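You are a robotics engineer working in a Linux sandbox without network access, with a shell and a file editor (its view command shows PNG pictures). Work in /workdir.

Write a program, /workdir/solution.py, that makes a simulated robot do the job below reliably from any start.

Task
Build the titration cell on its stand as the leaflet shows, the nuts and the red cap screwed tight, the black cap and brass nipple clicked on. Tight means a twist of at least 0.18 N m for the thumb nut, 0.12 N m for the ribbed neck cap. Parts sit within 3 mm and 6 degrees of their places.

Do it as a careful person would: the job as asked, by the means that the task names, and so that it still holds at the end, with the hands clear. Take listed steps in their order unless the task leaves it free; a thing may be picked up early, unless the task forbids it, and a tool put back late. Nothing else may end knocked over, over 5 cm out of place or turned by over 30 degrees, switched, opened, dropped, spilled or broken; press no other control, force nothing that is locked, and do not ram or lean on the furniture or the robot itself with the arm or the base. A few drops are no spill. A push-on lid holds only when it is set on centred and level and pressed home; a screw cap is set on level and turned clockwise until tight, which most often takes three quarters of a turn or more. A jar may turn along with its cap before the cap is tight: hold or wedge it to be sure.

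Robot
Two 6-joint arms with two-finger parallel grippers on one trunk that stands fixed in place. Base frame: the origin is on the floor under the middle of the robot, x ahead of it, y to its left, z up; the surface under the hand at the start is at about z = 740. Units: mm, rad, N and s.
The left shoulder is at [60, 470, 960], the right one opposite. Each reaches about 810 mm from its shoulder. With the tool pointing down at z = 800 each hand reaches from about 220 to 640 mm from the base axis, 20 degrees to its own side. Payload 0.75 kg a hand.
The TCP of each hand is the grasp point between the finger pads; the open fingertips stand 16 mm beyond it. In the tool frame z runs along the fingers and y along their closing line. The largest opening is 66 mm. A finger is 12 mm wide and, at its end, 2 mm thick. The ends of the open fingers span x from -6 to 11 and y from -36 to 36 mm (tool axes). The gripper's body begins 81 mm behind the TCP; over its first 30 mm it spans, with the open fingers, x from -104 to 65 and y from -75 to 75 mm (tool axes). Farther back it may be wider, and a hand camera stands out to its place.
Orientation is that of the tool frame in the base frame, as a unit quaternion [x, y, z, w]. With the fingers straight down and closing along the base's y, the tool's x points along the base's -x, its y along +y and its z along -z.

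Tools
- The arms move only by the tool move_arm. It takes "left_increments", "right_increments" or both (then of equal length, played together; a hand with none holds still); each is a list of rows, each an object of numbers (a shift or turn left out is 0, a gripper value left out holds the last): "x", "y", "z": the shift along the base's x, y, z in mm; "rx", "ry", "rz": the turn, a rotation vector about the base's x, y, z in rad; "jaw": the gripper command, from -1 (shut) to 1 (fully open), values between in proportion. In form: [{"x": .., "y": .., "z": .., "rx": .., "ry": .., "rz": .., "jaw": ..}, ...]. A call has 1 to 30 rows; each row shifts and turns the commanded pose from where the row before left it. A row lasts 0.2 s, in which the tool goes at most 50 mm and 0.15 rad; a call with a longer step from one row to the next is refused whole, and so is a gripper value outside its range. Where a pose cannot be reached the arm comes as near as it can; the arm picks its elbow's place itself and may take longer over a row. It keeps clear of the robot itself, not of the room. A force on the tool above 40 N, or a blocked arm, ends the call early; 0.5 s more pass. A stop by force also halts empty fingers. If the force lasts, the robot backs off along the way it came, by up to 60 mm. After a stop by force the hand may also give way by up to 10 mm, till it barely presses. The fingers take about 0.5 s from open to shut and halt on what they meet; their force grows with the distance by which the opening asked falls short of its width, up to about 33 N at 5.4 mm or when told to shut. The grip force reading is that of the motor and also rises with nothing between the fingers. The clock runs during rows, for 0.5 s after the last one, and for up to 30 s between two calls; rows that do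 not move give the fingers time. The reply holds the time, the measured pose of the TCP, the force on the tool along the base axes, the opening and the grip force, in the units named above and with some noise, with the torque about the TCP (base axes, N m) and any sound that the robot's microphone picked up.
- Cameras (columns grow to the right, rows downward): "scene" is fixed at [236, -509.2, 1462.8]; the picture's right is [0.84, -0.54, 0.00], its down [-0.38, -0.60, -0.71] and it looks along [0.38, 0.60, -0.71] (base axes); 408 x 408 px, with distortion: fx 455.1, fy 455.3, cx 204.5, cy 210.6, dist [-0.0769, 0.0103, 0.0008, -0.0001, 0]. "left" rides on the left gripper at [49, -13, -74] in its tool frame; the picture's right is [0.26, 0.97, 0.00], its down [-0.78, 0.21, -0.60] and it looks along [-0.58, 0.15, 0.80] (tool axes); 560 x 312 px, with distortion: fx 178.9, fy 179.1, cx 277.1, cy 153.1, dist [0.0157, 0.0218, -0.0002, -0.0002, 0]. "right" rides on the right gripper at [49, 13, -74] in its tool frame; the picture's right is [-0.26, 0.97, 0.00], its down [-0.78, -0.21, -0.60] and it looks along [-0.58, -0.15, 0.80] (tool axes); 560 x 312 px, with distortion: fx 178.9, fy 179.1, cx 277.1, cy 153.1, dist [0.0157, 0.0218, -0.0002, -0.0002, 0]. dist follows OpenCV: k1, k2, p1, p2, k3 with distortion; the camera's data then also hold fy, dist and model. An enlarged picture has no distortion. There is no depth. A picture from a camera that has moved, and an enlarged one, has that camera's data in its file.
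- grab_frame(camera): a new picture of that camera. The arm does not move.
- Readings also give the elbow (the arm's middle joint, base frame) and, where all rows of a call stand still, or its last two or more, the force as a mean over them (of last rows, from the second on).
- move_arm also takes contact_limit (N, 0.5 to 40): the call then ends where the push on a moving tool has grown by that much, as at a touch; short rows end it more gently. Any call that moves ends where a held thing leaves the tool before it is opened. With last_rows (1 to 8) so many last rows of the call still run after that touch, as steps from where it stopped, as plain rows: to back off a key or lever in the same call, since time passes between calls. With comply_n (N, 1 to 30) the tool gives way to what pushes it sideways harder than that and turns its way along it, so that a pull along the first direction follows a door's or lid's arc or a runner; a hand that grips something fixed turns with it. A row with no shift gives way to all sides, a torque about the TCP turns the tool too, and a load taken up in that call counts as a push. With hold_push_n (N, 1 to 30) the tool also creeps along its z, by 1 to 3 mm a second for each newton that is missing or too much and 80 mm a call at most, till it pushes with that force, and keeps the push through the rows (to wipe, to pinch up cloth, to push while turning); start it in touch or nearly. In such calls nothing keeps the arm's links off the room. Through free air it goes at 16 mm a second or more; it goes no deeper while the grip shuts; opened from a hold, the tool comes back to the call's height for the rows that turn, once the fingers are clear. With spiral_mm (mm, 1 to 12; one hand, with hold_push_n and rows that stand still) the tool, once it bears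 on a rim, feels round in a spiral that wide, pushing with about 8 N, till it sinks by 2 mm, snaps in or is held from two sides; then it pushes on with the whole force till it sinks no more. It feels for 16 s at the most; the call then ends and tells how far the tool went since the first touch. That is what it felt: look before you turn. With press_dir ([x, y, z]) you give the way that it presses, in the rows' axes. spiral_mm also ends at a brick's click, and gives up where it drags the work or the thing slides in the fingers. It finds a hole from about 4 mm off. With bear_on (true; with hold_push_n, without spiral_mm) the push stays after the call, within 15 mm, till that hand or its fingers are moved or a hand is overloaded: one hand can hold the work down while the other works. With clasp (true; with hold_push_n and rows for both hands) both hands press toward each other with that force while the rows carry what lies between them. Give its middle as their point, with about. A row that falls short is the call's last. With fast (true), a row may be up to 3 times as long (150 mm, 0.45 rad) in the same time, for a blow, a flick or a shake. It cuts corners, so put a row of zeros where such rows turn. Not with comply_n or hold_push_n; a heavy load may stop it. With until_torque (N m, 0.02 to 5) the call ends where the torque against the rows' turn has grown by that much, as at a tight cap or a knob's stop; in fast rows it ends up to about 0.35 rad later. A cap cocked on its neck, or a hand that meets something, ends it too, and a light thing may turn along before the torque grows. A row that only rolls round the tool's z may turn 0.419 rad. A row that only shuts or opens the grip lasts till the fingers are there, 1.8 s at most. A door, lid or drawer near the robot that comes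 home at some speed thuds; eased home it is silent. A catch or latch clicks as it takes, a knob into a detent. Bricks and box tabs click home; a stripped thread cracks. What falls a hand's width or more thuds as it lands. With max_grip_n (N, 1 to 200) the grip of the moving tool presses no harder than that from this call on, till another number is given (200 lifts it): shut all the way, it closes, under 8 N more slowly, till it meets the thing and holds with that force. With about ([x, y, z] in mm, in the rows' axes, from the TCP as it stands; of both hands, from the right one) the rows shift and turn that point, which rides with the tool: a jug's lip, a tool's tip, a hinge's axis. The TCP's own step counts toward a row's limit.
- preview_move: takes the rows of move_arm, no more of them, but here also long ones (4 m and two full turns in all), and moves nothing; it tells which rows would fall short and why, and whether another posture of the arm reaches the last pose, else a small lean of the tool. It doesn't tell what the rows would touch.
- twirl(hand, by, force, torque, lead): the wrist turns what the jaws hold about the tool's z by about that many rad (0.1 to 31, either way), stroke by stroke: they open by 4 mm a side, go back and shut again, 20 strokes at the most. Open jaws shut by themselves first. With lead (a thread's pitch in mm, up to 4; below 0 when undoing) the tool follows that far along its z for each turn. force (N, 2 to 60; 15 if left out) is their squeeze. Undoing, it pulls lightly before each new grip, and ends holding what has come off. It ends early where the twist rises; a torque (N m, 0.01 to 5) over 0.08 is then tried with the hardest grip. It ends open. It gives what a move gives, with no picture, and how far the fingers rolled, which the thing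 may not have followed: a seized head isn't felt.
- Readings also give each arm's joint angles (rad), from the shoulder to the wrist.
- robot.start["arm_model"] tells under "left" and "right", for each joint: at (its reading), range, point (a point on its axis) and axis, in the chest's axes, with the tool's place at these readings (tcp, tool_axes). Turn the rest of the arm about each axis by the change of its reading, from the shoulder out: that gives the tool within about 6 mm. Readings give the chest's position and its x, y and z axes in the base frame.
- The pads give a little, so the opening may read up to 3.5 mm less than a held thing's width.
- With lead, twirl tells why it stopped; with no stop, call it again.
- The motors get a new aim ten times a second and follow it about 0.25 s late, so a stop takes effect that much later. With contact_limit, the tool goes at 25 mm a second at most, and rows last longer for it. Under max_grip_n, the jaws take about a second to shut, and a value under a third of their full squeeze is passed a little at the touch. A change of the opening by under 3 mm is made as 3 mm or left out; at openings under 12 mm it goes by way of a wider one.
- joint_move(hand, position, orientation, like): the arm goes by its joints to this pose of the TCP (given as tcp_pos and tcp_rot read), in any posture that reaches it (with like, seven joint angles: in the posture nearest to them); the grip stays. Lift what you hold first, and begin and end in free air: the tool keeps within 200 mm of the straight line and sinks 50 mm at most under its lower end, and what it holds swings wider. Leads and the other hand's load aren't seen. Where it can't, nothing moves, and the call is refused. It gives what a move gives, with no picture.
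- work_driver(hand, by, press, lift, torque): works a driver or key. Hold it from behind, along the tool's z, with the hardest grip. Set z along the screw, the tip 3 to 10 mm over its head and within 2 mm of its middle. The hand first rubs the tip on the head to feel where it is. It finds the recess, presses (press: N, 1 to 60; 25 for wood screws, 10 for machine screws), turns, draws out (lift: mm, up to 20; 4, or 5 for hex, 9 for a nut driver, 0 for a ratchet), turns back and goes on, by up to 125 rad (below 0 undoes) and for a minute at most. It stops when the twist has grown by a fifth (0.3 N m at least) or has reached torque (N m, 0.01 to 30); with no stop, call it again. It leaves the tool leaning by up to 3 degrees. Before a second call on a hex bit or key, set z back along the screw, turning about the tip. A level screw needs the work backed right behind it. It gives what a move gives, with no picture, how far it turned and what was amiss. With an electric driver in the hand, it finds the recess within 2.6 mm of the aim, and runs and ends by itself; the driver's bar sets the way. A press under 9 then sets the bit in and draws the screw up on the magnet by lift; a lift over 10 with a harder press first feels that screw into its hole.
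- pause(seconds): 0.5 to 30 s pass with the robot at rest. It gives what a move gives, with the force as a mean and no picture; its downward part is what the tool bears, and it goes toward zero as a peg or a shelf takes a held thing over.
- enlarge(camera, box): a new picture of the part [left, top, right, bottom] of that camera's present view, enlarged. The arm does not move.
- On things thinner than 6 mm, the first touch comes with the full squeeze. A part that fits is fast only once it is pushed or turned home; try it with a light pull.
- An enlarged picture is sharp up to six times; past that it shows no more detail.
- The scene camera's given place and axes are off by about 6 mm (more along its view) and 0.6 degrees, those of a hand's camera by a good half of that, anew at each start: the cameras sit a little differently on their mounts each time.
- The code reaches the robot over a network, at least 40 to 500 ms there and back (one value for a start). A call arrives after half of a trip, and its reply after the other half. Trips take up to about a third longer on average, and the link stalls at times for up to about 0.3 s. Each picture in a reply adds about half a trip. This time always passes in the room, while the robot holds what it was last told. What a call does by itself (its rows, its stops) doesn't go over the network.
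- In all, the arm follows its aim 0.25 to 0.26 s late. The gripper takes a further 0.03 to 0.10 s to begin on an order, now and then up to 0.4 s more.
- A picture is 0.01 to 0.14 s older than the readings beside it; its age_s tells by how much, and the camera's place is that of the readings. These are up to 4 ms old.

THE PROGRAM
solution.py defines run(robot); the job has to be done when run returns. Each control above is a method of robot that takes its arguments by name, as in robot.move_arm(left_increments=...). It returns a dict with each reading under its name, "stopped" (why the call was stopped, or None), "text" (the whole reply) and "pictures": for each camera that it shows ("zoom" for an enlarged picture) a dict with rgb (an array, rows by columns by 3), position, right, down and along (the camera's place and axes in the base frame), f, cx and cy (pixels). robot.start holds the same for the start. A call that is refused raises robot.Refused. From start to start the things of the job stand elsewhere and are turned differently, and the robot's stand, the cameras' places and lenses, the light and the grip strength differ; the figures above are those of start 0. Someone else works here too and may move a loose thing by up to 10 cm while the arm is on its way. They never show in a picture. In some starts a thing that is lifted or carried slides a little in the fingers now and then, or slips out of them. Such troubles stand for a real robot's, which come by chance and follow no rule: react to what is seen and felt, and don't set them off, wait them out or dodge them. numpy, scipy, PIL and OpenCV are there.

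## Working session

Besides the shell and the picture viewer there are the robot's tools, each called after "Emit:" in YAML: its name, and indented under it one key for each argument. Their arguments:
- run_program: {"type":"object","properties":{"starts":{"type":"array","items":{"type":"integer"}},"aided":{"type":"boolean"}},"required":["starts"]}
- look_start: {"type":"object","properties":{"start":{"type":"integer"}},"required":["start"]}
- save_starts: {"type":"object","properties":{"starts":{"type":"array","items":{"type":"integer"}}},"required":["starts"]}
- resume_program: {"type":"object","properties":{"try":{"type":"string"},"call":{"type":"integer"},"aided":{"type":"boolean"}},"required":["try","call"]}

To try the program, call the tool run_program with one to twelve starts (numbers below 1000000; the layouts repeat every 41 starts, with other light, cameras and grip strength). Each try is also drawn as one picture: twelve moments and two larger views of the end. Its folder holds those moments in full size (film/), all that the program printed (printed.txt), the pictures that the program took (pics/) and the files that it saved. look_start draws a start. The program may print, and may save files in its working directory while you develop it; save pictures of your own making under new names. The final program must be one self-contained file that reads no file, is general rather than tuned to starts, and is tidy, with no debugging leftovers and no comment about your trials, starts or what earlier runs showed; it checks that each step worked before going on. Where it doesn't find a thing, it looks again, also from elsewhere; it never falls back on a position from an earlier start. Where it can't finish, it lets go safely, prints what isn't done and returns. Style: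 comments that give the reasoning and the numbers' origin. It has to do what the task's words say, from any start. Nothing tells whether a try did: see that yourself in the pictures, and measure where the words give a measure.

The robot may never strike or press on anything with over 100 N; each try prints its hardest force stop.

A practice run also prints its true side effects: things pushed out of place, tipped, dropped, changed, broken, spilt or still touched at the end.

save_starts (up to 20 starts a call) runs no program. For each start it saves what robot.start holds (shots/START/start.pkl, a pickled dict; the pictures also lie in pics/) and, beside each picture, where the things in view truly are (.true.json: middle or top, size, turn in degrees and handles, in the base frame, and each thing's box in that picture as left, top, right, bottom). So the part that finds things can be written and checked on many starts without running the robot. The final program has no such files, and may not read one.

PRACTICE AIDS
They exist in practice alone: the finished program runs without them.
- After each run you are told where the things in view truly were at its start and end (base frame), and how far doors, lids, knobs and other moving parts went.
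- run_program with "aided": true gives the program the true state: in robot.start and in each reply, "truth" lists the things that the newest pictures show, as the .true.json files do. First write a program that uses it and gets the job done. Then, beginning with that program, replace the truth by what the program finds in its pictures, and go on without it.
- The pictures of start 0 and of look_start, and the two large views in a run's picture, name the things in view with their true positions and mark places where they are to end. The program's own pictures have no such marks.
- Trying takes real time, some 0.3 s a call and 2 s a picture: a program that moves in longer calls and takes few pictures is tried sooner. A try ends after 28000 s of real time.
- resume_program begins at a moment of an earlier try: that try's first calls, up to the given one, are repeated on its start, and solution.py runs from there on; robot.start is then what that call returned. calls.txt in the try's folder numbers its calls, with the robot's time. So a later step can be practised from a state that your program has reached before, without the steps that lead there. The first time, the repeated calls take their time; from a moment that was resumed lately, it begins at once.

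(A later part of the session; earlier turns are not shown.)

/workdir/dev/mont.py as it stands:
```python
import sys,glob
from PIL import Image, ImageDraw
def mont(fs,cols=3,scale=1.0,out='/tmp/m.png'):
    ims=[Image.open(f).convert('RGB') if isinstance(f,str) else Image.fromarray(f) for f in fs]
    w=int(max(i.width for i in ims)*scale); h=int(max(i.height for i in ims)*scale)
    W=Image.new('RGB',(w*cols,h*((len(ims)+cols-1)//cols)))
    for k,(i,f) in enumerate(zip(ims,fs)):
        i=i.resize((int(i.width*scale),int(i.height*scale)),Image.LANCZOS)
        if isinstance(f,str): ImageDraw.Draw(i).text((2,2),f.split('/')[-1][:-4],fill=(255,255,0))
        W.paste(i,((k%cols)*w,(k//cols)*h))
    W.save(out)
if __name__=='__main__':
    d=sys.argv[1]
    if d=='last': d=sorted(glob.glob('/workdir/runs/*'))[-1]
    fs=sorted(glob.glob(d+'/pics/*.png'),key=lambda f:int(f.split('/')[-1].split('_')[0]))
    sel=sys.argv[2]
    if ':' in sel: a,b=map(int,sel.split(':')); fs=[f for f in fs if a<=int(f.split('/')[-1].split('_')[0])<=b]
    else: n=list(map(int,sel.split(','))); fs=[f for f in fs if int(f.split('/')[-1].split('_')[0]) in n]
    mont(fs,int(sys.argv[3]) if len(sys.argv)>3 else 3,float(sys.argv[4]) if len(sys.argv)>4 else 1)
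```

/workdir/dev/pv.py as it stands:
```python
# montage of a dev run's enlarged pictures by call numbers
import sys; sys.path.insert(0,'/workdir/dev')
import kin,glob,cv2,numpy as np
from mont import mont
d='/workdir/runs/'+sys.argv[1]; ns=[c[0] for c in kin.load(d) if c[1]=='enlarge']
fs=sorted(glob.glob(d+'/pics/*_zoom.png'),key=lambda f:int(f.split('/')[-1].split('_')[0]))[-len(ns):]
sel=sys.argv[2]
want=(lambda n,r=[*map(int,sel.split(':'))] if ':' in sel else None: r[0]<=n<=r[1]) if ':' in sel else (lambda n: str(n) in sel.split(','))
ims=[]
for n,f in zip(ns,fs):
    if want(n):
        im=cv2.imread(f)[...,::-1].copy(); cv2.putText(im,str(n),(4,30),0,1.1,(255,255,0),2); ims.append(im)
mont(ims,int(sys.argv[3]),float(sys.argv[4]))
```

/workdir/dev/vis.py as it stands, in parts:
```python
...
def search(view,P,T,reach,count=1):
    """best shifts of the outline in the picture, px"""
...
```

```bash
cd /workdir; cat src/20_parts.py src/40_arm.py
```

```text
def skin(solid, step):
    """Points about `step` apart on a solid's surface."""
    found = []
    if isinstance(solid, Lathe):
        for corner, side in zip(solid.profile, solid.sides):
            for r, z in np.linspace(corner, corner + side, 2 + int(norm(side) / step))[1:]:
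                a = np.linspace(0, 2 * np.pi, 1 + int(2 * np.pi * r / step), endpoint=False)
                found.append(solid.at + np.c_[r * np.cos(a), r * np.sin(a), z + 0 * a])
        return np.vstack(found)
    for triangle in solid.corners[solid.mesh.simplices]:
        n = 1 + int(2 * norm(triangle - triangle[[1, 2, 0]]).max() / step)
        found.append(np.array([(i, j, n - i - j) for i in range(n + 1) for j in range(n + 1 - i)]) / n @ triangle)
    P = np.vstack(found)
    return np.vstack([solid.corners, P[np.unique((P // step).astype(int), axis=0, return_index=True)[1]]])


# ----------------------------------------------------------------------------
# The parts. Their sizes were measured by fitting outlines to enlarged pictures.
# A part's origin lies on its axis, in the face that bears it when it is fitted.
# ----------------------------------------------------------------------------

TABLE = 740.0


class Grip:
    """Where the fingers take a thing.

    band: the heights between which they may hold it.  width: its thickness there.
    at: the upright line that they close on.  wall: or the radius of a wall round
    that line.
    """

    def __init__(self, band, width, at=(0, 0), wall=0.0):
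        self.band, self.width, self.at, self.wall = band, width, at, wall

    def places(self, R):
        """For a hand turned so in the thing's axes, where it has the middle of its
        pads (x = 3.5) on the line and their lowest corner at the foot of the band.
        The tips go well past the line; short of it they squeeze a round thing out."""
        low, high = self.band
        middle, past, cos, sin = (low + min(high, low + 16)) / 2, 8, -R[2, 2], norm(R[:2, 2])
        if self.wall and abs(cos) < 0.6:
            return []      # the rest of the wall is in the inner finger's way
        if cos > 0.5:
            past = max((middle - low - 5 * sin) / cos, 4.5)
            middle = low + 5 * sin + past * cos
        return [[*self.at, middle] - R @ [3.5, y, 16 - past] for y in {self.wall, -self.wall}]


class Kind:
    """What is alike in all things of one sort.

    colour: what catches the eye on it, if anything does.  patch: the middle and
    radius of that, if it is not the whole.  keyed: its turn about z matters.
    bold: how strong its edges are against those of most things.
    """

    def __init__(self, solids, grip=None, colour=None, patch=None, keyed=False, bold=1.0):
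        self.solids, self.grip, self.colour, self.keyed, self.bold = solids, grip, colour, keyed, bold
        self.skin = np.vstack([skin(s, 3 + np.ptp(s.corners[:, 0]) / 30) for s in solids])
        self.foot, self.top = self.skin[:, 2].min(), self.skin[:, 2].max()
        self.radius = norm(self.skin[:, :2]).max()
        self.patch = np.array(patch or (0, 0, (self.foot + self.top) / 2, self.radius))

    def rests(self):
        """The turns in which it can lie on a level top: upright, on its side, upside
        down. On an end it stays only if it may lean by 11 degrees without toppling."""
        if self.keyed:
            return [np.eye(3)]
        outline = np.c_[norm(self.skin[:, :2]), self.skin[:, 2] - self.skin[:, 2].mean()].round(2)
        hull, faces = ConvexHull(np.vstack([outline, outline * [-1, 1]])), []
        for ends, (out, up, offset) in zip(hull.points[hull.simplices], hull.equations):
            along = ends @ [up, -out]
            faces.append((min(-along.min(), along.max()) / -offset, np.arctan2(out, -up)))
        side = max(face for face in faces if 1 < face[1] < 2.1)[1]
        ends = [abs(angle) for margin, angle in faces if margin > 0.2 and abs(np.sin(angle)) < 0.01]
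        return [ry(angle) for angle in sorted([side, *ends])]

    def leans(self):
        """First guesses for how it lies when it is propped up on something."""
        return [np.eye(3)] if self.keyed else [ry(angle * DEG) for angle in range(10, 180, 20)]


def tube(bore, outside, low, high, **options):
    return Lathe([(bore, low), (outside, low), (outside, high), (bore, high)], **options)


def rod(*outline, **options):
    """A solid through these (radius, height) corners, from the bottom up."""
    return Lathe([(0, outline[0][1]), *outline, (0, outline[-1][1])], **options)


def mark(radius, height, x, y):
    """A circle that shows on a face."""
    return Lathe([(0, height - 0.1), (radius, height), (0, height)], (x, y, 0), glass=True)


# Colours as View.tints measures them against the bench top.
BLACK, BLUE, BRASS = (0.05, -0.03, -0.42), (-0.39, 0.54, -0.3), (0.27, -0.72, -0.18)
GREEN, ORANGE, RED = (-0.65, -0.45, -0.33), (0.63, -1.0, -0.12), (1.05, 0.0, -0.25)
PALE_BLUE, TAN, YELLOW = (-0.19, 0.28, -0.16), (0.18, -0.32, -0.11), (0.24, -1.22, -0.17)

PORTS = {"green": (-16.5, -16.5), "yellow": (16.5, 16.5), "blue": (-16.5, 16.5)}
NECK = (16.5, -16.5)
POSTS = ((-55, 0), (55, 0))

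STAND = Kind([Block((-74.9, -64.8, 0), (74.9, 64.8, 40), rounding=3.8),
              Lathe([(26.53, 40), (33.8, 40), (33.8, 52), (28.45, 52), (26.53, 50)])]
             + [rod((3.95, 40), (3.95, 144.7), (2.8, 147), at=(*at, 0)) for at in POSTS],
             Grip((43, 52), 7.3, wall=30.15), BLACK, (0, 0, 47, 40), keyed=True)
TRAY = Kind([Block((-105.4, -52.4, 0), (110, 47.9, 10))], None, PALE_BLUE, (0, 0, 10, 70), keyed=True)
RACK = Kind([Block((-105, -20, 78), (105, 20, 89.7)), Block((-105, -35, 0), (105, 35, 7)),
             Block((-105, -20, 7), (-97, 20, 78)), Block((97, -20, 7), (105, 20, 78))],
            None, YELLOW, (75, 0, 102, 12), keyed=True)      # its patch is the indicator in it
LEAFLET = Kind([Block((0, -211, 0), (3, 211, 303))], keyed=True)

HEAD = Kind([Block((-37, -37, 0), (37, 37, 14)), Block((37, -17, 0), (71, 17, 14)),
             Block((-71, -17, 0), (-37, 17, 14)), tube(5.3, 7.5, 14, 28, at=(*NECK, 0), plain=(0,))]
            + [mark(4.6, 14, *at) for at in POSTS]
            + [mark(r, 14, *at) for at in PORTS.values() for r in (8.63, 14.45)],
            Grip((16.5, 28), 15.5, at=NECK), YELLOW, (*PORTS["yellow"], 14, 18), keyed=True)
CUP = Kind([Lathe([(0, 0), (25, 0), (25, 16), (33, 28), (33, 74.6), (31, 74.6), (31, 29), (23, 17), (23, 3), (0, 3)],
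                  glass=True, plain=(2, 3, 5, 6, 7, 8), lines=[(33, z) for z in (34.5, 46.5, 58.5)])],
           Grip((62, 74.6), 3.5, wall=32), bold=0.85)
GASKET = Kind([Lathe([(35.2, -6), (37.4, -6), (37.4, 3.9), (30.2, 3.9), (30.2, 0), (35.2, 0)])],
              Grip((-0.3, 3.9), 7.2, wall=33.8), ORANGE, (0, 0, 0, 45), bold=1.2)
SPACER = Kind([Lathe([(4.4, 0), (8.95, 0), (8.95, 79.3), (6.2, 79.3), (4.4, 77)])], Grip((52, 75), 17.8),
              patch=(0, 0, 40, 24))
STIR_BAR = Kind([rod((2.2, 0), (3.85, 1.3), (4.45, 4), (4.45, 21), (3.85, 23.7), (2.2, 25), plain=(3, 4))],
                Grip((8, 17), 8.9), patch=(0, 0, 12.5, 9))
NUT = Kind([Lathe([(4.32, 0), (7.8, 0), (7.8, 5), (13.7, 5), (13.7, 15.9), (4.32, 15.9)])],
           Grip((3.5, 15.7), 27.6), BLACK)
SEPTUM = Kind([rod((3.4, -9.15), (4.44, -8.2), (4.44, 0), (7.32, 0), (7.32, 5.7))], Grip((0, 5.7), 14.6), TAN)
RED_CAP = Kind([Lathe([(8.3, 0), (12.42, 0), (12.42, 19.75), (4.4, 19.75), (4.4, 16.3), (8.3, 16.3)])],
               Grip((6, 19.7), 24.8), RED)
SLEEVE = Kind([Lathe([(5.65, -12.1), (7.1, -12.1), (8.23, -11.07), (8.23, 0), (10.46, 0), (10.46, 8.85), (7.2, 8.85),
                      (5.65, 7.35)])], Grip((1.5, 8.8), 20.9))
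GAS_INLET = Kind([rod((8.8, 0), (8.8, 19.8), (3.85, 19.8), (3.85, 26.7), (2.8, 27.9)),
                  rod((2.6, -74.1), (2.6, -25.6), (5.3, -22), (5.3, 0))], Grip((6, 19.7), 17.7), GREEN, (0, 0, 10, 11))
INDICATOR = Kind([rod((8.88, 0), (8.88, 23.75), (3.9, 23.75), (3.9, 30.7), (2.9, 31.9)),
                  rod((3.6, -72.1), (5.15, -70.7), (5.15, 0), glass=True)],
                 Grip((8, 23.7), 17.8), YELLOW, (0, 0, 12, 11))
GENERATOR = Kind([Lathe([(0, 0), (9.38, 0), (9.38, 26.9), (6.2, 26.9), (5, 25.7), (5, 14), (0, 14)],
                        lines=[(9.38, 13.1)]),
                  rod((3.3, -74.4), (5.19, -72.9), (5.19, 0), glass=True)], Grip((10, 26.9), 18.8), BLUE, (0, 0, 13, 11))
NIPPLE = Kind([Lathe([(4.2, 0), (7.35, 0), (7.35, 12.9), (2.8, 12.9), (2.8, 21.5), (2.25, 24.8), (0, 24.8), (0, 9),
                      (4.2, 9)], plain=(4,), lines=[(7.35, 9.05)])], Grip((3, 12.7), 15), BRASS)
BLACK_CAP = Kind([Lathe([(4.2, 0), (7.97, 0), (7.97, 14.9), (6, 17), (0, 17), (0, 9), (4.2, 9)],
                        lines=[(7.97, 8.6)])], Grip((3.5, 14.9), 15.9), BLACK)
BEAD_TUBE = Kind([rod((3.7, -11.3), (4.7, -10.6), (4.7, 0), (8.15, 0), (10.45, 3.8), (10.45, 33.9), (7.85, 37.8),
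                      plain=(5, 6)), tube(5.42, 7.75, 37.8, 47.8, glass=True)],
                 Grip((14, 32), 21), patch=(0, 0, 18, 18))
STOPPER = Kind([rod((3.9, -9.5), (4.74, -8.8), (4.74, 0), (7.85, 0), (7.85, 10.6), (6.6, 11.75))],
               Grip((2, 10.6), 15.7), bold=0.96)

# The tray's pockets, 55 mm apart and 6 deep, and the rack's holes, 50 mm apart.
POCKETS = {"first sleeve": (SLEEVE, -82.5, -27.5), "second sleeve": (SLEEVE, -27.5, -27.5),
           "third sleeve": (SLEEVE, 27.5, -27.5), "septum": (SEPTUM, 82.5, -27.5),
           "first spacer": (SPACER, -82.5, 27.5), "second spacer": (SPACER, -27.5, 27.5),
           "stir bar": (STIR_BAR, 27.5, 27.5), "stopper": (STOPPER, 82.5, 27.5)}
HOLES = {"gas inlet": (GAS_INLET, -75), "generator": (GENERATOR, -25),
         "bead tube": (BEAD_TUBE, 25), "indicator": (INDICATOR, 75)}
# In the order of the search: what has been found is not taken for something smaller.
LOOSE = {"head": HEAD, "gasket": GASKET, "red cap": RED_CAP, "first nut": NUT, "second nut": NUT,
         "black cap": BLACK_CAP, "nipple": NIPPLE, "cup": CUP}

# The gripper in the tool's axes, carved from pictures of it. A finger's y
# counts from its inner face.
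FINGER = Hull([(x, y, z) for z, xs, ys in (
    (16, (-1.5, 8.5), (0, 2)), (0, (-8, 12.5), (0, 8.5)), (-30, (-21, 22), (2, 22)),
    (-48, (-28, 30), (4, 25.5)), (-70, (-21, 22), (5, 27))) for x in xs for y in ys])
PALM = [Hull([(i * x, j * y, z) for x, y in ((22, 75), (38, 30)) for i in (1, -1) for j in (1, -1)
              for z in (-70, -106)]),
        Block((-38, -32, -200), (38, 32, -106), drawn=False),
        Block((-104, -30, -150), (-38, 30, -92), drawn=False),
        Block((40, -24, -92), (63, 24, -68), drawn=False)]
FINGER_SKIN = np.vstack([(P := skin(FINGER, 2.5))[P[:, 2] > -5], (P := skin(FINGER, 6))[P[:, 2] <= -5]])
PALM_SKIN = np.vstack([skin(solid, 9) for solid in PALM])
LINK = rod((45, -45), (45, 345), drawn=False)


# ----------------------------------------------------------------------------
# The arms.
# ----------------------------------------------------------------------------

# Link lengths and the upper arm's crook, as they follow from the joints'
# points in robot.start["arm_model"].
UPPER_ARM, FOREARM, HAND, CROOK = 305.85, 300.0, 199.8, 0.19597
OPENING = 66.0

# How far the real hand may be from the readings. The task's "2 to 6 degrees"
# are mostly fixed offsets of the joints; then come bending under the arm's
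# weight (rad per N m) and the shoulder's place and lean.
ARM_SPREAD = [0.035] * 6 + [0, 3e-4, 5e-4, 5e-3, 5e-3, 0] + [2, 2, 2, 0.004, 0.004, 0]
# What that model leaves over; it is new after about 100 mm of travel.
SLACK_SPREAD = [0.25] * 3 + [0.0015] * 3

# A joint stops short of its aim: it sags (rad per N m of weight), and its
# friction holds it back against the way it moves (rad, and rad per N m).
# These are first guesses; Arm.lag learns the rest from the readings.
SAG = np.array([0, -2.4, -1.3, -15, 0, 0]) / 1000
DRAG = np.array([2.6, 7.0, 7.5, 2.0, 3.0, 3.0]) / 1000
LOAD_DRAG = np.array([0, 1.2, 0, 0, 0, 0]) / 1000
# The joints' stiffness (N m per rad), from their lag while the hand presses.
STIFFNESS = np.array([180, 250, 550, 25, 40, 19])


class Arm:
    """Steers the real hand, not the command, and is the frame of that hand."""
    parent = None
    rides_on = Frame.rides_on
    point = Frame.point

    def __init__(self, robot, belief, side):
        self.robot, self.side, self.sign = robot, side, 1 if side == "right" else -1
        model = robot.start["arm_model"][side]
        self.shoulder = np.add(model["point"][1], robot.start["chest position"])
        self.limits = np.delete(model["range"], 2, 0)      # the third joint is a dummy
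        # Near a straight wrist its two rolls race each other, and the hand strays
        # from its readings by degrees. The wrist is therefore kept bent one way.
        self.limits[4, 0] = 0.31
        self.q = np.delete(model["at"], 2)
        self.gap, self.force = robot.start[side + "_finger_gap"], np.zeros(3)
        self.errors = np.zeros(len(ARM_SPREAD) + len(SLACK_SPREAD))
        belief.enlist(self, ARM_SPREAD + SLACK_SPREAD)
        self.way, self.lag = np.ones(6), np.zeros((2, 6))
        self.aim = self.command = self.other = None
        self.held = 0.0      # the opening with which it holds a thing
        self.shut = self.snapped = False

    # --- kinematics ---

    def chain(self, q):
        """The hand's pose, and each joint's axis and a point on it."""
        swung = rz(self.sign * q[0])
        elbow = self.shoulder + swung @ ry(q[1] + CROOK)[:, 2] * UPPER_ARM
        fore = swung @ ry(q[1] + q[2])
        wrist = elbow + fore[:, 2] * FOREARM
        rolled = fore @ rz(self.sign * q[3])
        R = rolled @ ry(q[4]) @ rz(self.sign * q[5])
        axes = np.array([self.sign * EZ, swung[:, 1], swung[:, 1],
                         self.sign * fore[:, 2], rolled[:, 1], self.sign * R[:, 2]])
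        pivots = np.array([self.shoulder, self.shoulder, elbow, wrist, wrist, wrist])
        return wrist + R[:, 2] * HAND, R, axes, pivots

    def rates(self, q):
        p, _, axes, pivots = self.chain(q)
        return np.vstack([np.cross(axes, p - pivots).T, axes.T])

    def weight(self, q):
        """Torque of the arm's weight at each joint (N m), from rough masses (kg)."""
        _, R, axes, pivots = self.chain(q)
        shoulder, elbow, wrist = pivots[1:4]
        places = np.array([(shoulder + elbow) / 2, (elbow + wrist) / 2, wrist, wrist + 80 * R[:, 2]])
        masses = np.array([1.2, 1.0, 0.4, 0.9]) * (np.arange(6)[:, None] <= [1, 2, 3, 5])
        moments = masses @ places - masses.sum(1)[:, None] * pivots
        return -9.81e-3 * (moments[:, 1] * axes[:, 0] - moments[:, 0] * axes[:, 1])

    def bent(self, q):
        return q + self.errors[:6] + self.errors[6:12] * self.weight(q)

    def pose(self, q=None):
        """Where the real hand is at these readings."""
        p, R, _, _ = self.chain(self.bent(self.q if q is None else q))
        W, e = turn(self.errors[15:18]), self.errors
        return self.shoulder + W @ (p - self.shoulder) + e[12:15] + e[18:21], turn(e[21:]) @ W @ R

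    def solve(self, p, R):
        """The readings at which the real hand has this pose; None if out of reach."""
        W, e = turn(self.errors[15:18]), self.errors
        R = W.T @ turn(-e[21:]) @ R
        wrist = (p - e[12:15] - e[18:21] - self.shoulder) @ W - R[:, 2] * HAND
        cos = (wrist @ wrist - UPPER_ARM ** 2 - FOREARM ** 2) / (2 * UPPER_ARM * FOREARM)
        # Nearly straight, the elbow answers a mm with a degree; folded up, the
        # hand comes too near the upper arm and the trunk.
        if not -0.75 < cos < 0.985:
            return None
        bend = np.arccos(cos)
        rise = (np.arctan2(norm(wrist[:2]), wrist[2])
                - np.arctan2(FOREARM * np.sin(bend), UPPER_ARM + FOREARM * cos))
        M = (rz(bearing(wrist)) @ ry(rise + bend)).T @ R
        q = np.array([self.sign * bearing(wrist), rise - CROOK, bend + CROOK,
                      self.sign * bearing(M[:, 2]), lean(M), self.sign * np.arctan2(M[2, 1], -M[2, 0])])
        q = q - (self.bent(q) - q)
        return q if ((q > self.limits[:, 0] + 0.03) & (q < self.limits[:, 1] - 0.03)).all() else None

    def strain(self, q):
        """How awkward a posture is, counted like mm of clearance: a nearly straight elbow
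        or wrist, a forearm rolled over, and most of all a joint with no way left to go."""
        if q is None:
            return np.inf
        bend, spare = q[2] - CROOK, np.minimum(q - self.limits[:, 0], self.limits[:, 1] - q).min()
        return (12 * max(0, 0.65 - bend) + 10 * max(0, 0.55 - q[4]) + 0.5 * abs(q[3])
                + 80 * max(0, 0.35 - bend, 0.13 - spare))

    def jacobian(self, about):
        J = np.zeros((6, len(self.belief.cov)))
        p = self.pose()[0]
        at_hand = twist_map(p, np.eye(3), about)
        joints = at_hand @ self.rates(self.bent(self.q))
        J[:, self.states] = np.hstack([joints, joints * self.weight(self.q),
                                       twist_map(self.shoulder, np.eye(3), about), at_hand])
        return J

    def absorb(self, change):
        self.errors += change

    def bodies(self, q=None):
        """Its two fingers, its palm and its two links."""
        q = self.q if q is None else q
        (p, R), joints = self.pose(q), self.chain(self.bent(q))[3][1:4]
        return ([Body([FINGER], p + s * R[:, 1] * self.gap / 2, R * [1, s, 1]) for s in (1, -1)] + [Body(PALM, p, R)]
                + [Body([LINK], a, swing(EZ, unit(b - a))) for a, b in zip(joints, joints[1:])])

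    def sharpened(self, q, p, R=None):
        """Joint readings come in whole mrad; a pose read with them is finer."""
        p0, R0, _, _ = self.chain(q)
        J = self.rates(q)
        A, b = [np.eye(6) / 4e-4, J[:3] / 0.08], [np.zeros(6), (p - p0) / 0.08]
        if R is not None:
            A, b = [np.eye(6) / 4e-3, J[:3] / 0.05, J[3:] / 2e-4], [b[0], (p - p0) / 0.05, rotvec(R @ R0.T) / 2e-4]
        return q + np.linalg.lstsq(np.vstack(A), np.concatenate(b), rcond=None)[0]

    def note(self, reply):
        q = self.sharpened(np.delete(reply[self.side + "_joint angles"], 2), reply[self.side + "_tcp_pos"])
        keep = np.exp(-norm(self.rates(q) @ (q - self.q) * [1, 1, 1, 200, 200, 200]) / 100)
        self.belief.fade(slice(self.states.stop - 6, self.states.stop), keep, SLACK_SPREAD)
        self.errors[18:] *= keep
        self.q, self.gap = q, reply[self.side + "_finger_gap"]
        self.force = np.array(reply.get(self.side + "_mean force", reply[self.side + "_ft_force"]))

    # --- motion ---

    def call(self, name, **arguments):
        try:
            reply = getattr(self.robot, name)(**arguments)
        except self.robot.Refused as refusal:
            raise Hitch("the robot refused a move: %s" % refusal)
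        self.note(reply)
        self.other.note(reply)
        self.snapped |= "snap" in reply["text"]
        return reply

    def lead(self, q, push=np.zeros(3)):
        """By how much the aim has to be ahead for the joints to come to q and push so.
        A goal beyond what the hand touches would not do for a push: the shoulder
        stays behind, the wrist goes on, and the push is askew."""
        weight = self.weight(q)
        return (SAG * weight + self.way * (DRAG + LOAD_DRAG * abs(weight))
                + (self.lag[0] * (1 - self.way) + self.lag[1] * (1 + self.way)) / 2
                + push @ self.rates(q)[:3] / 1000 / STIFFNESS)

    def relax(self):
        """Aims at where the hand would stay without friction, so that it neither
        presses on what it holds nor creeps when it is shaken."""
        self.way = np.zeros(6)
        self.send(self.rows([self.q + self.lead(self.q)]))

    def anchor(self):
        """Rows only add to the command, which no reading gives. A joint move to where
        the hand is makes the command known; where that fails, the reading is near it.
        An elbow that has snapped through is bent back on the way."""
        self.aim = self.q + self.lead(self.q) + max(CROOK + 0.15 - self.q[2], 0) * np.array([0, -0.5, 1, 0, -0.5, 0])
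        p, R, _, _ = self.chain(self.aim)
        try:
            failed = self.call("joint_move", hand=self.side, position=p.tolist(),
                               orientation=Rotation.from_matrix(R).as_quat().tolist(),
                               like=np.insert(self.aim, 2, 0).tolist())["stopped"]
        except Hitch:
            failed = True
        self.aim = self.q if failed else self.aim
        self.command = self.chain(self.aim)[:2]

    def rows(self, aims, most=0.13):
        """Rows through these joint aims, split to stay under 50 mm and `most` rad."""
        rows = []
        for aim in aims:
            steps = np.array([self.rates(q) @ (aim - self.aim) for q in (self.aim, (self.aim + aim) / 2, aim)])
            count = 1 + int(max(norm(steps[:, :3]).max() / 42, norm(steps[:, 3:]).max() / most))
            for q in np.linspace(self.aim, aim, count + 1)[1:]:
                (p, R, _, _), (p0, R0) = self.chain(q), self.command
                # Rounded as the robot rounds them, or the command would drift.
                shift, spin = (p - p0).round(1), (rotvec(R @ R0.T) / DEG).round(2) * DEG
                self.command = p0 + shift, turn(spin) @ R0
                rows.append(dict(zip(("x", "y", "z", "rx", "ry", "rz"), np.r_[shift, spin].tolist())))
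            self.aim = aim
        return rows

    def send(self, rows, **options):
        for first in range(0, len(rows), 30):
            reply = self.call("move_arm", **{self.side + "_increments": rows[first:first + 30]}, **options)
            reply["stopped"] = reply["stopped"] or "out of reach" in reply["text"]
            if reply["stopped"]:
                self.anchor()
                break
        if self.gap < min(0.5 * self.held, 2.5):
            self.held = 0.0
            raise Hitch("it slipped out of the %s hand" % self.side)
        return reply

    def follow(self, path, learn=0.6, jaw=None, push=np.zeros(3)):
        """Through these readings, one to a row, with friction allowed for."""
        aims, last = [], self.q
        for q in path:
            self.way = np.where(abs(q - last) > 5e-4, np.sign(q - last), self.way)
            aims.append(q + self.lead(q, push))
            last = q
        rows = self.rows(aims)
        if jaw is not None and not self.held:
            rows[0]["jaw"], self.shut = float(2 * jaw / OPENING - 1), False
        if self.send(rows)["stopped"]:
            raise Hitch("the %s arm was stopped on its way" % self.side)
        # Each aim also has some chance error, so only a share of a miss is learnt.
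        miss = learn * np.clip(path[-1] - self.q, -0.02, 0.02)
        self.lag = np.clip(self.lag + miss * (0.75 + np.outer([-0.25, 0.25], self.way)), -0.05, 0.05)

    def bear(self, q, force):
        """Pushes straight down from q."""
        return self.send(self.rows([q + self.lead(q, -force * EZ)]))

    def roll(self, to, step, **options):
        """Turns the last joint alone, `step` rad to a row; the others rest on their friction."""
        return self.send(self.rows([np.r_[self.aim[:5], self.sign * to]], step), **options)

    def joint_path(self, start, goal, step=30):
        """Evenly in the joints, about `step` mm to a row."""
        change = goal - start
        span = max(norm(self.rates((start + goal) / 2)[:3] @ change), abs(change).max() * 250)
        return list(np.linspace(start, goal, 2 + int(span / step))[1:])

    def line(self, start, goal, step=10):
        """Straight from one pose to another; None if some of it is out of reach."""
        shift, spin = goal[0] - start[0], rotvec(goal[1] @ start[1].T)
        count = 1 + int(max(norm(shift), norm(spin) * 150) / step)
        path = [self.solve(start[0] + k * shift, turn(k * spin) @ start[1])
                for k in np.arange(1, count + 1) / count]
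        return None if any(q is None for q in path) else path

    def eased(self, path):
        """The same path with its last step drawn out, so that nothing overshoots."""
        before = path[-2] if len(path) > 1 else self.q
        return path[:-1] + [before + k * (path[-1] - before) for k in (0.6, 0.9, 1)]

    def jaw(self, opening):
        self.held, self.shut = 0.0, not opening
        self.send([{"jaw": float(2 * opening / OPENING - 1)}, {}])

    def let_go(self):
        if self.shut:
            self.jaw(min(self.gap + 10, OPENING))
```

```bash
cd /workdir; for s in 180 183 177 173; do echo == $s; grep -n -B14 -A3 "bar at" runs/072_start$s/log.txt | cut -c1-140; done; ls runs/072_start180
```

```text
== 180
313-232    sink 7.0 [ 0.3 -0.3 -0.7] [ 0.9 -1.6  2.1]
314-233    sink 3.0 [-0.3 -0.1 -0.5] [ 0.5 -1.6  2.2]
315-237 grasped stir bar 7.00 8.90 [-0.3  2.3  1. ] [ 0.9 -2.5 -0.8]
316-238 lifted 7.00 [ 1.8 -6.3 -3. ]
317-238 plan stir bar (10, 'left', 90)
318-243.134 right cup 0.71 0.74 [160  72] d [ 0.2  0.4 -0.6] [ 0.  -0.1 -0. ] 0.84s
319-243.135 right stir bar 0.62 [44] d [-0.3 -0.8  1.2] [ 0.9 -0.2 -0.1] 0.31s
320-244.136 left cup 0.60 0.62 [339 316] d [ 0.1  0.6 -0.1] [0.1 0.1 0. ] 1.11s
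321-244.137 left stir bar 0.42 [27] d [0.1 0.2 0.1] [ 0.4 -0.1 -0.4] 0.35s
322-245    sink 36.0 [-1.1  1.9 -2.2] [-2.2  2.7  0.8]
323-246    sink 20.0 [ 1.4 -0.3  2.4] [ 1.6 -1.1  1.5]
324-247    sink 10.0 [1.1 0.  1.1] [ 1.  -1.   1.4]
325-248    sink 4.0 [ 0.2 -0.1 -0.3] [ 1.4 -1.1  2.1]
326-249    sink 0.0 [ 0.1 -0.5  0. ] [ 1.1 -1.9  1.8]
327:249 bar at [ 0.4 -0.2 43.5] [ 1.1 -1.9  1.8]
328-255.138 left stir bar 0.38 0.69 [ 73 635] d [ 4.7  1.2 -0.1] [-0.   0.  -2.2] 0.90s
329-257.139 left stir bar 0.33 0.73 [ 75 620] d [-2.6  5.2 -0. ] [ 0.   0.  -5.2] 1.08s
330-259.140 left stir bar 0.32 0.68 [ 66 624] d [15.   6.9 -0.1] [0.  0.  3.2] 0.71s
== 183
309-246    sink 7.0 [ 0.3 -0.9 -0.4] [-2.6  5.9  1.6]
310-247    sink 3.0 [ 0.5 -0.6  0.7] [-0.7 -0.3  1. ]
311-249 grasped stir bar 7.40 8.90 [ 1.7 -1.1  0.8] [-0.4  0.9  0.9]
312-250 lifted 7.40 [-0.8  1.9 -3.2]
313-250 plan stir bar (9, 'left', 90)
314-254.128 right cup 0.73 0.70 [273 117] d [-0.5 -0.6 -0.8] [-0.  -0.1 -0. ] 0.79s
315-254.129 right stir bar 0.50 [37] d [-0.4 -0.3  0.3] [ 1.  -0.3 -0.1] 0.34s
316-255.130 left cup 0.67 0.66 [197 232] d [ 0.  -0.4 -0.3] [0.1 0.  0.1] 1.10s
317-255.131 left stir bar 0.68 [40] d [-0.4 -0.  -0.1] [-0.4  0.1  0.6] 0.34s
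318-256    sink 36.0 [-0.4  0.9  0. ] [ 1.2 -0.2  2.4]
319-257    sink 20.0 [-0.4 -0.5  0.2] [-0.3 -1.5  1.7]
320-258    sink 10.0 [-0.2  0.2 -0.2] [ 1.2 -1.4  2.1]
321-259    sink 4.0 [ 0.   0.2 -0. ] [ 1.2 -2.3  1.9]
322-260    sink 0.0 [ 0.  -0.1  0.5] [ 1.1 -1.4  1.4]
323:260 bar at [ 0. -0. 44.] [ 1.1 -1.4  1.4]
324-266.132 left stir bar 0.66 0.65 [ 73 625] d [-1.9 -4.9  0.2] [-0.2 -0.   0.6] 1.19s
325-266 SEATED bar True [ 4.7 -0.3  0. ] -0.57
326-266 SAVED stir_bar call 266
== 177
285-241.113 left stir bar 0.37 [39] d [-0.1  0.5 -0.2] [-0.4  0.1  0.1] 0.21s
286-242    sink 36.0 [ 0.7 -0.7  0.1] [ 1.1 -0.7  1.6]
287-243    sink 20.0 [-0.8  0.   0.7] [ 1.7 -0.6  2.1]
288-244    sink 10.0 [-0.5 -0.   1.1] [ 0.8 -2.1  1.5]
289-245    sink 4.0 [-0.1 -0.5 -0.6] [-0.6  0.1  0.7]
290-246    sink 0.0 [ 1.  -1.5  1.2] [-0.2  0.   2.2]
291-247    sink 14.0 [-0.7  1.9 -1.7] [ 0.1 -0.2 -2.7]
292-248    sink 7.0 [ 0.5  0.8 -0.2] [ 1.9 -1.   1.3]
293-249    sink 3.0 [-0.1  0.8 -1.5] [ 0.2 -0.3  1.6]
294-250    sink 0.0 [ 0.8 -1.1 -0.4] [-1.4  1.3  1.4]
295-251    sink 14.0 [-1.5  0.4 -0.6] [ 0.6 -0.9 -2.5]
296-252    sink 7.0 [-0.6 -0.6  2. ] [ 0.6 -0.8  1.5]
297-253    sink 3.0 [-0.7 -0.4  0.7] [ 1.8 -0.6  1.8]
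298-254    sink 0.0 [ 0.1 -0.4  0.7] [ 0.2 -0.3  2.5]
299:254 bar at [ 0.4 -0.2 44.2] [ 0.2 -0.3  2.5]
300-260.114 left stir bar 0.65 0.64 [ 73 630] d [ 1.9 -1.2  0.1] [-0.1 -0.  -1.6] 1.09s
301-260 SEATED bar True [0.6 2.  0. ] -1.61
302-260 SAVED stir_bar call 260
== 173
333-241    sink 7.0 [1.4 1.7 2.1] [-0.2  0.2  2.6]
334-242    sink 3.0 [0.8 0.7 0. ] [-1.4 -2.2  1.6]
335-245 grasped stir bar 7.20 8.90 [-0.1  0.4 -0.3] [-0.1 -0.   1.4]
336-246 lifted 7.20 [-0.1  0.6 -2.6]
337-246 plan stir bar (6, 'right', 80)
338-250.149 left cup 0.82 0.74 [296 129] d [ 0.6 -0.1 -0.1] [ 0.   0.1 -0.1] 0.36s
339-250.150 left stir bar 0.52 [37] d [0.3 0.3 0.7] [-0.3  0.  -0. ] 0.24s
340-251.151 right cup 0.58 0.49 [184 210] d [ 0.7  0.3 -0.3] [-0.1  0.   0. ] 0.31s
341-251.152 right stir bar 0.29 [32] d [0.1 1.2 0.9] [-0.  -0.   0.5] 0.17s
342-252    sink 36.0 [ 0.9 -0.1  2.1] [1.8 0.5 1.5]
343-253    sink 20.0 [-0.6  0.3  0.7] [0.8 1.2 1.9]
344-254    sink 10.0 [-1.4 -0.3 -1.5] [-1.5 -1.2  0.6]
345-255    sink 4.0 [0.2 0.  0.4] [-3.1 -3.2  0.2]
346-256    sink 0.0 [0.7 0.5 0.5] [-0.2 -0.5  1.1]
347:256 bar at [-0.   0.9 44. ] [-0.2 -0.5  1.1]
348-261.153 left stir bar 0.70 0.67 [ 73 631] d [ 1.9 -0.4  0.2] [0.1 0.1 0.7] 0.27s
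349-261 SEATED bar True [ 0.5  2.  -0. ] 0.70
350-261 SAVED stir_bar call 261
calls.txt
film
film.png
fits
loads.txt
log.pkl
log.txt
pics
printed.txt
solution.py
state_bead_tube.pkl
state_bead_tube_over.pkl
state_black_cap.pkl
state_black_cap_over.pkl
state_cup.pkl
state_cup_over.pkl
state_first_nut.pkl
state_first_nut_over.pkl
state_first_sleeve.pkl
state_first_sleeve_over.pkl
state_first_spacer.pkl
state_first_spacer_over.pkl
state_gas_inlet.pkl
state_gas_inlet_over.pkl
state_gasket.pkl
state_gasket_over.pkl
state_generator.pkl
state_generator_over.pkl
state_head.pkl
state_head_over.pkl
state_indicator.pkl
state_indicator_over.pkl
state_nipple.pkl
state_nipple_over.pkl
state_red_cap.pkl
state_red_cap_over.pkl
state_second_nut.pkl
state_second_nut_over.pkl
state_second_sleeve.pkl
state_second_sleeve_over.pkl
state_second_spacer.pkl
state_second_spacer_over.pkl
state_septum.pkl
state_septum_over.pkl
state_stand.pkl
state_stir_bar.pkl
state_stopper.pkl
state_stopper_over.pkl
state_survey.pkl
state_third_sleeve.pkl
state_third_sleeve_over.pkl
```

```bash
cd /workdir; cat > /tmp/a.py <<'E'
import glob,re,collections,numpy as np
d=collections.defaultdict(list)
for f in sorted(glob.glob('/workdir/runs/072_*/log.txt')):
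    for l in open(f):
        m=re.search(r'SEATED ([a-z ]+?) \[([^\]]*)\] ([-\d.]+)',l)
        if m:
            v=[float(x) for x in m.group(2).split()]
            n=re.sub('first |second |third ','',m.group(1))
            d[n].append((np.hypot(*v[:2]),v[2],float(m.group(3))))
for n,v in d.items():
    v=np.array(v); print(n,len(v),'xy max %.1f'%v[:,0].max(),'z',np.percentile(v[:,1],[0,10,50,90,100]).round(1),'lean max %.1f'%v[:,2].max())
E
python3 /tmp/a.py; grep -h "SEATED bar" runs/07[12]_*/log.txt
```

```text
spacer 24 xy max 0.7 z [0.3 0.4 0.6 0.8 0.8] lean max 0.5
cup 12 xy max 1.3 z [-0.9 -0.7 -0.1  0.3  0.4] lean max 0.9
gasket 14 xy max 1.4 z [0.1 0.3 0.6 1.8 2.3] lean max 3.3
head 12 xy max 0.9 z [0.  0.1 0.2 0.2 0.2] lean max 0.3
nut 48 xy max 1.5 z [-0.7 -0.4  3.8  7.7  7.9] lean max 1.5
septum 12 xy max 1.1 z [-0.1 -0.1 -0.   0.8  0.9] lean max 4.2
red cap 24 xy max 0.2 z [0.3 0.9 2.8 4.6 4.7] lean max 1.1
sleeve 36 xy max 0.9 z [0.  0.  0.1 0.2 0.2] lean max 0.4
generator 12 xy max 1.1 z [0.  0.2 0.3 0.4 0.4] lean max 0.4
indicator 12 xy max 1.6 z [0.1 0.2 0.3 0.4 0.4] lean max 0.8
gas inlet 12 xy max 0.8 z [0.2 0.2 0.3 0.5 0.5] lean max 0.8
nipple 24 xy max 0.7 z [-1.8 -0.1  1.3  1.8  2.1] lean max 1.1
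black cap 19 xy max 1.8 z [0.1 0.1 1.2 1.7 1.8] lean max 0.5
bead tube 12 xy max 0.6 z [0.1 0.2 0.3 0.6 0.7] lean max 0.9
stopper 12 xy max 0.5 z [0.3 0.5 0.5 0.5 0.5] lean max 0.6
265 SEATED bar True [-0.9 -0.5  0. ] -0.05
260 SEATED bar True [-0.   1.2  0. ] 0.41
312 SEATED bar True [0.2 0.2 0. ] -0.36
265 SEATED bar True [1.6 0.2 0. ] 0.57
257 SEATED bar True [-0.9  0.5  0. ] 0.15
263 SEATED bar True [0.2 1.4 0. ] -0.36
260 SEATED bar True [-0.7 -0.2  0. ] -0.76
271 SEATED bar True [-1.  -0.4  0. ] 0.70
287 SEATED bar True [ 0.2 -0.1  0. ] -0.26
258 SEATED bar True [2.5 0.3 0. ] -3.23
280 SEATED bar True [-0.4 -0.1 -0. ] 1.88
251 SEATED bar True [0.5 0.1 0. ] 0.21
249 SEATED bar True [1.4 0.5 0. ] -0.72
261 SEATED bar True [ 0.5  2.  -0. ] 0.70
272 SEATED bar True [-1.3  0.3 -0. ] 1.24
267 SEATED bar True [1.  0.5 0. ] -0.15
250 SEATED bar True [-1.6  0.3  0. ] 0.00
260 SEATED bar True [0.6 2.  0. ] -1.61
286 SEATED bar True [-1.   0.6  0. ] 0.48
257 SEATED bar True [0.8 0.5 0. ] 0.47
259 SEATED bar False [-0. -0.  0.] -0.00
295 SEATED bar True [-0.3  0.6 -0. ] 0.86
262 SEATED bar True [ 0.3 -0.3  0. ] -0.95
266 SEATED bar True [ 4.7 -0.3  0. ] -0.57
```

```bash
cd /workdir; python3 dev/pv.py 072_start180 243:260 4 0.6; sed -n 245,262p runs/072_start180/calls.txt | cut -c1-220; cat runs/072_start180/printed.txt | tail -3
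```

```text
245 444.8 s move_arm
246 446.1 s move_arm
247 447.4 s move_arm
248 448.5 s move_arm
249 449.4 s move_arm
250 450.7 s move_arm
251 453.0 s move_arm
252 458.4 s move_arm
253 459.8 s move_arm
254 462.7 s move_arm
255 462.9 s enlarge
256 465.8 s move_arm
257 466.0 s enlarge
258 470.3 s move_arm
259 470.4 s enlarge
260 475.1 s move_arm
261 477.4 s move_arm
262 477.6 s enlarge
ALL DONE ['the stir bar is not seen within 3 mm and 6 degrees of its place in the cup']
```

View /tmp/m.png

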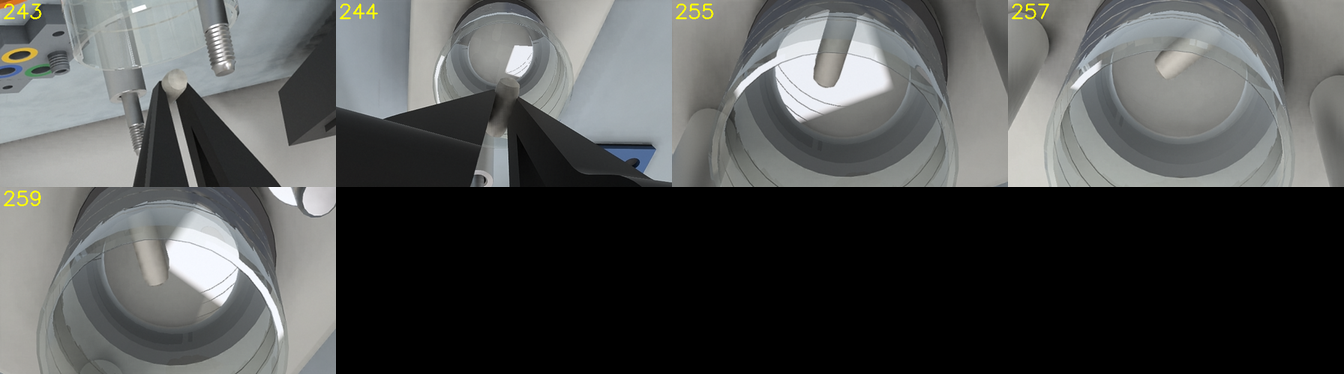

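```bash
cd /workdir; ls -t dev | head -60; ls runs | sed 's/_.*//' | uniq -c | tail -32 | tr '\n' ';'; cat dev/stub.py; sed -n 1,200p dev/devlib.py 2>/dev/null | head -120
```

```text
__pycache__
core.py
refit.py
held.py
rel.py
go.py
attic
pour.py
lint.py
att.py
drops.py
slides.py
pv.py
stub.py
loose.py
seatstat.py
land2.py
grid.py
hyst.py
standtrack.py
ctx.sh
margins.py
land.py
sm.py
build.py
off.py
tries.py
sm.sh
fits.py
sub.py
sur.py
harness.py
aid.py
fitdims.py
offl.py
rec.py
live.py
sv.py
parts.py
dims.py
vis.py
kin.py
mont.py
      1 041;      1 042;     10 043;      1 044;      8 045;      8 046;      8 047;      1 048;      1 049;      1 050;      8 051;     10 052;      1 053;      1 054;      1 055;      1 056;      1 057;      1 058;      8 059;      1 060;      1 061;      1 062;     10 063;     12 064;      1 065;      1 066;      1 067;      1 068;      8 069;      6 070;     12 071;     12 072;import sys; sys.path.insert(0,'/workdir/dev')
from go import *
def run(robot): go(robot)
```

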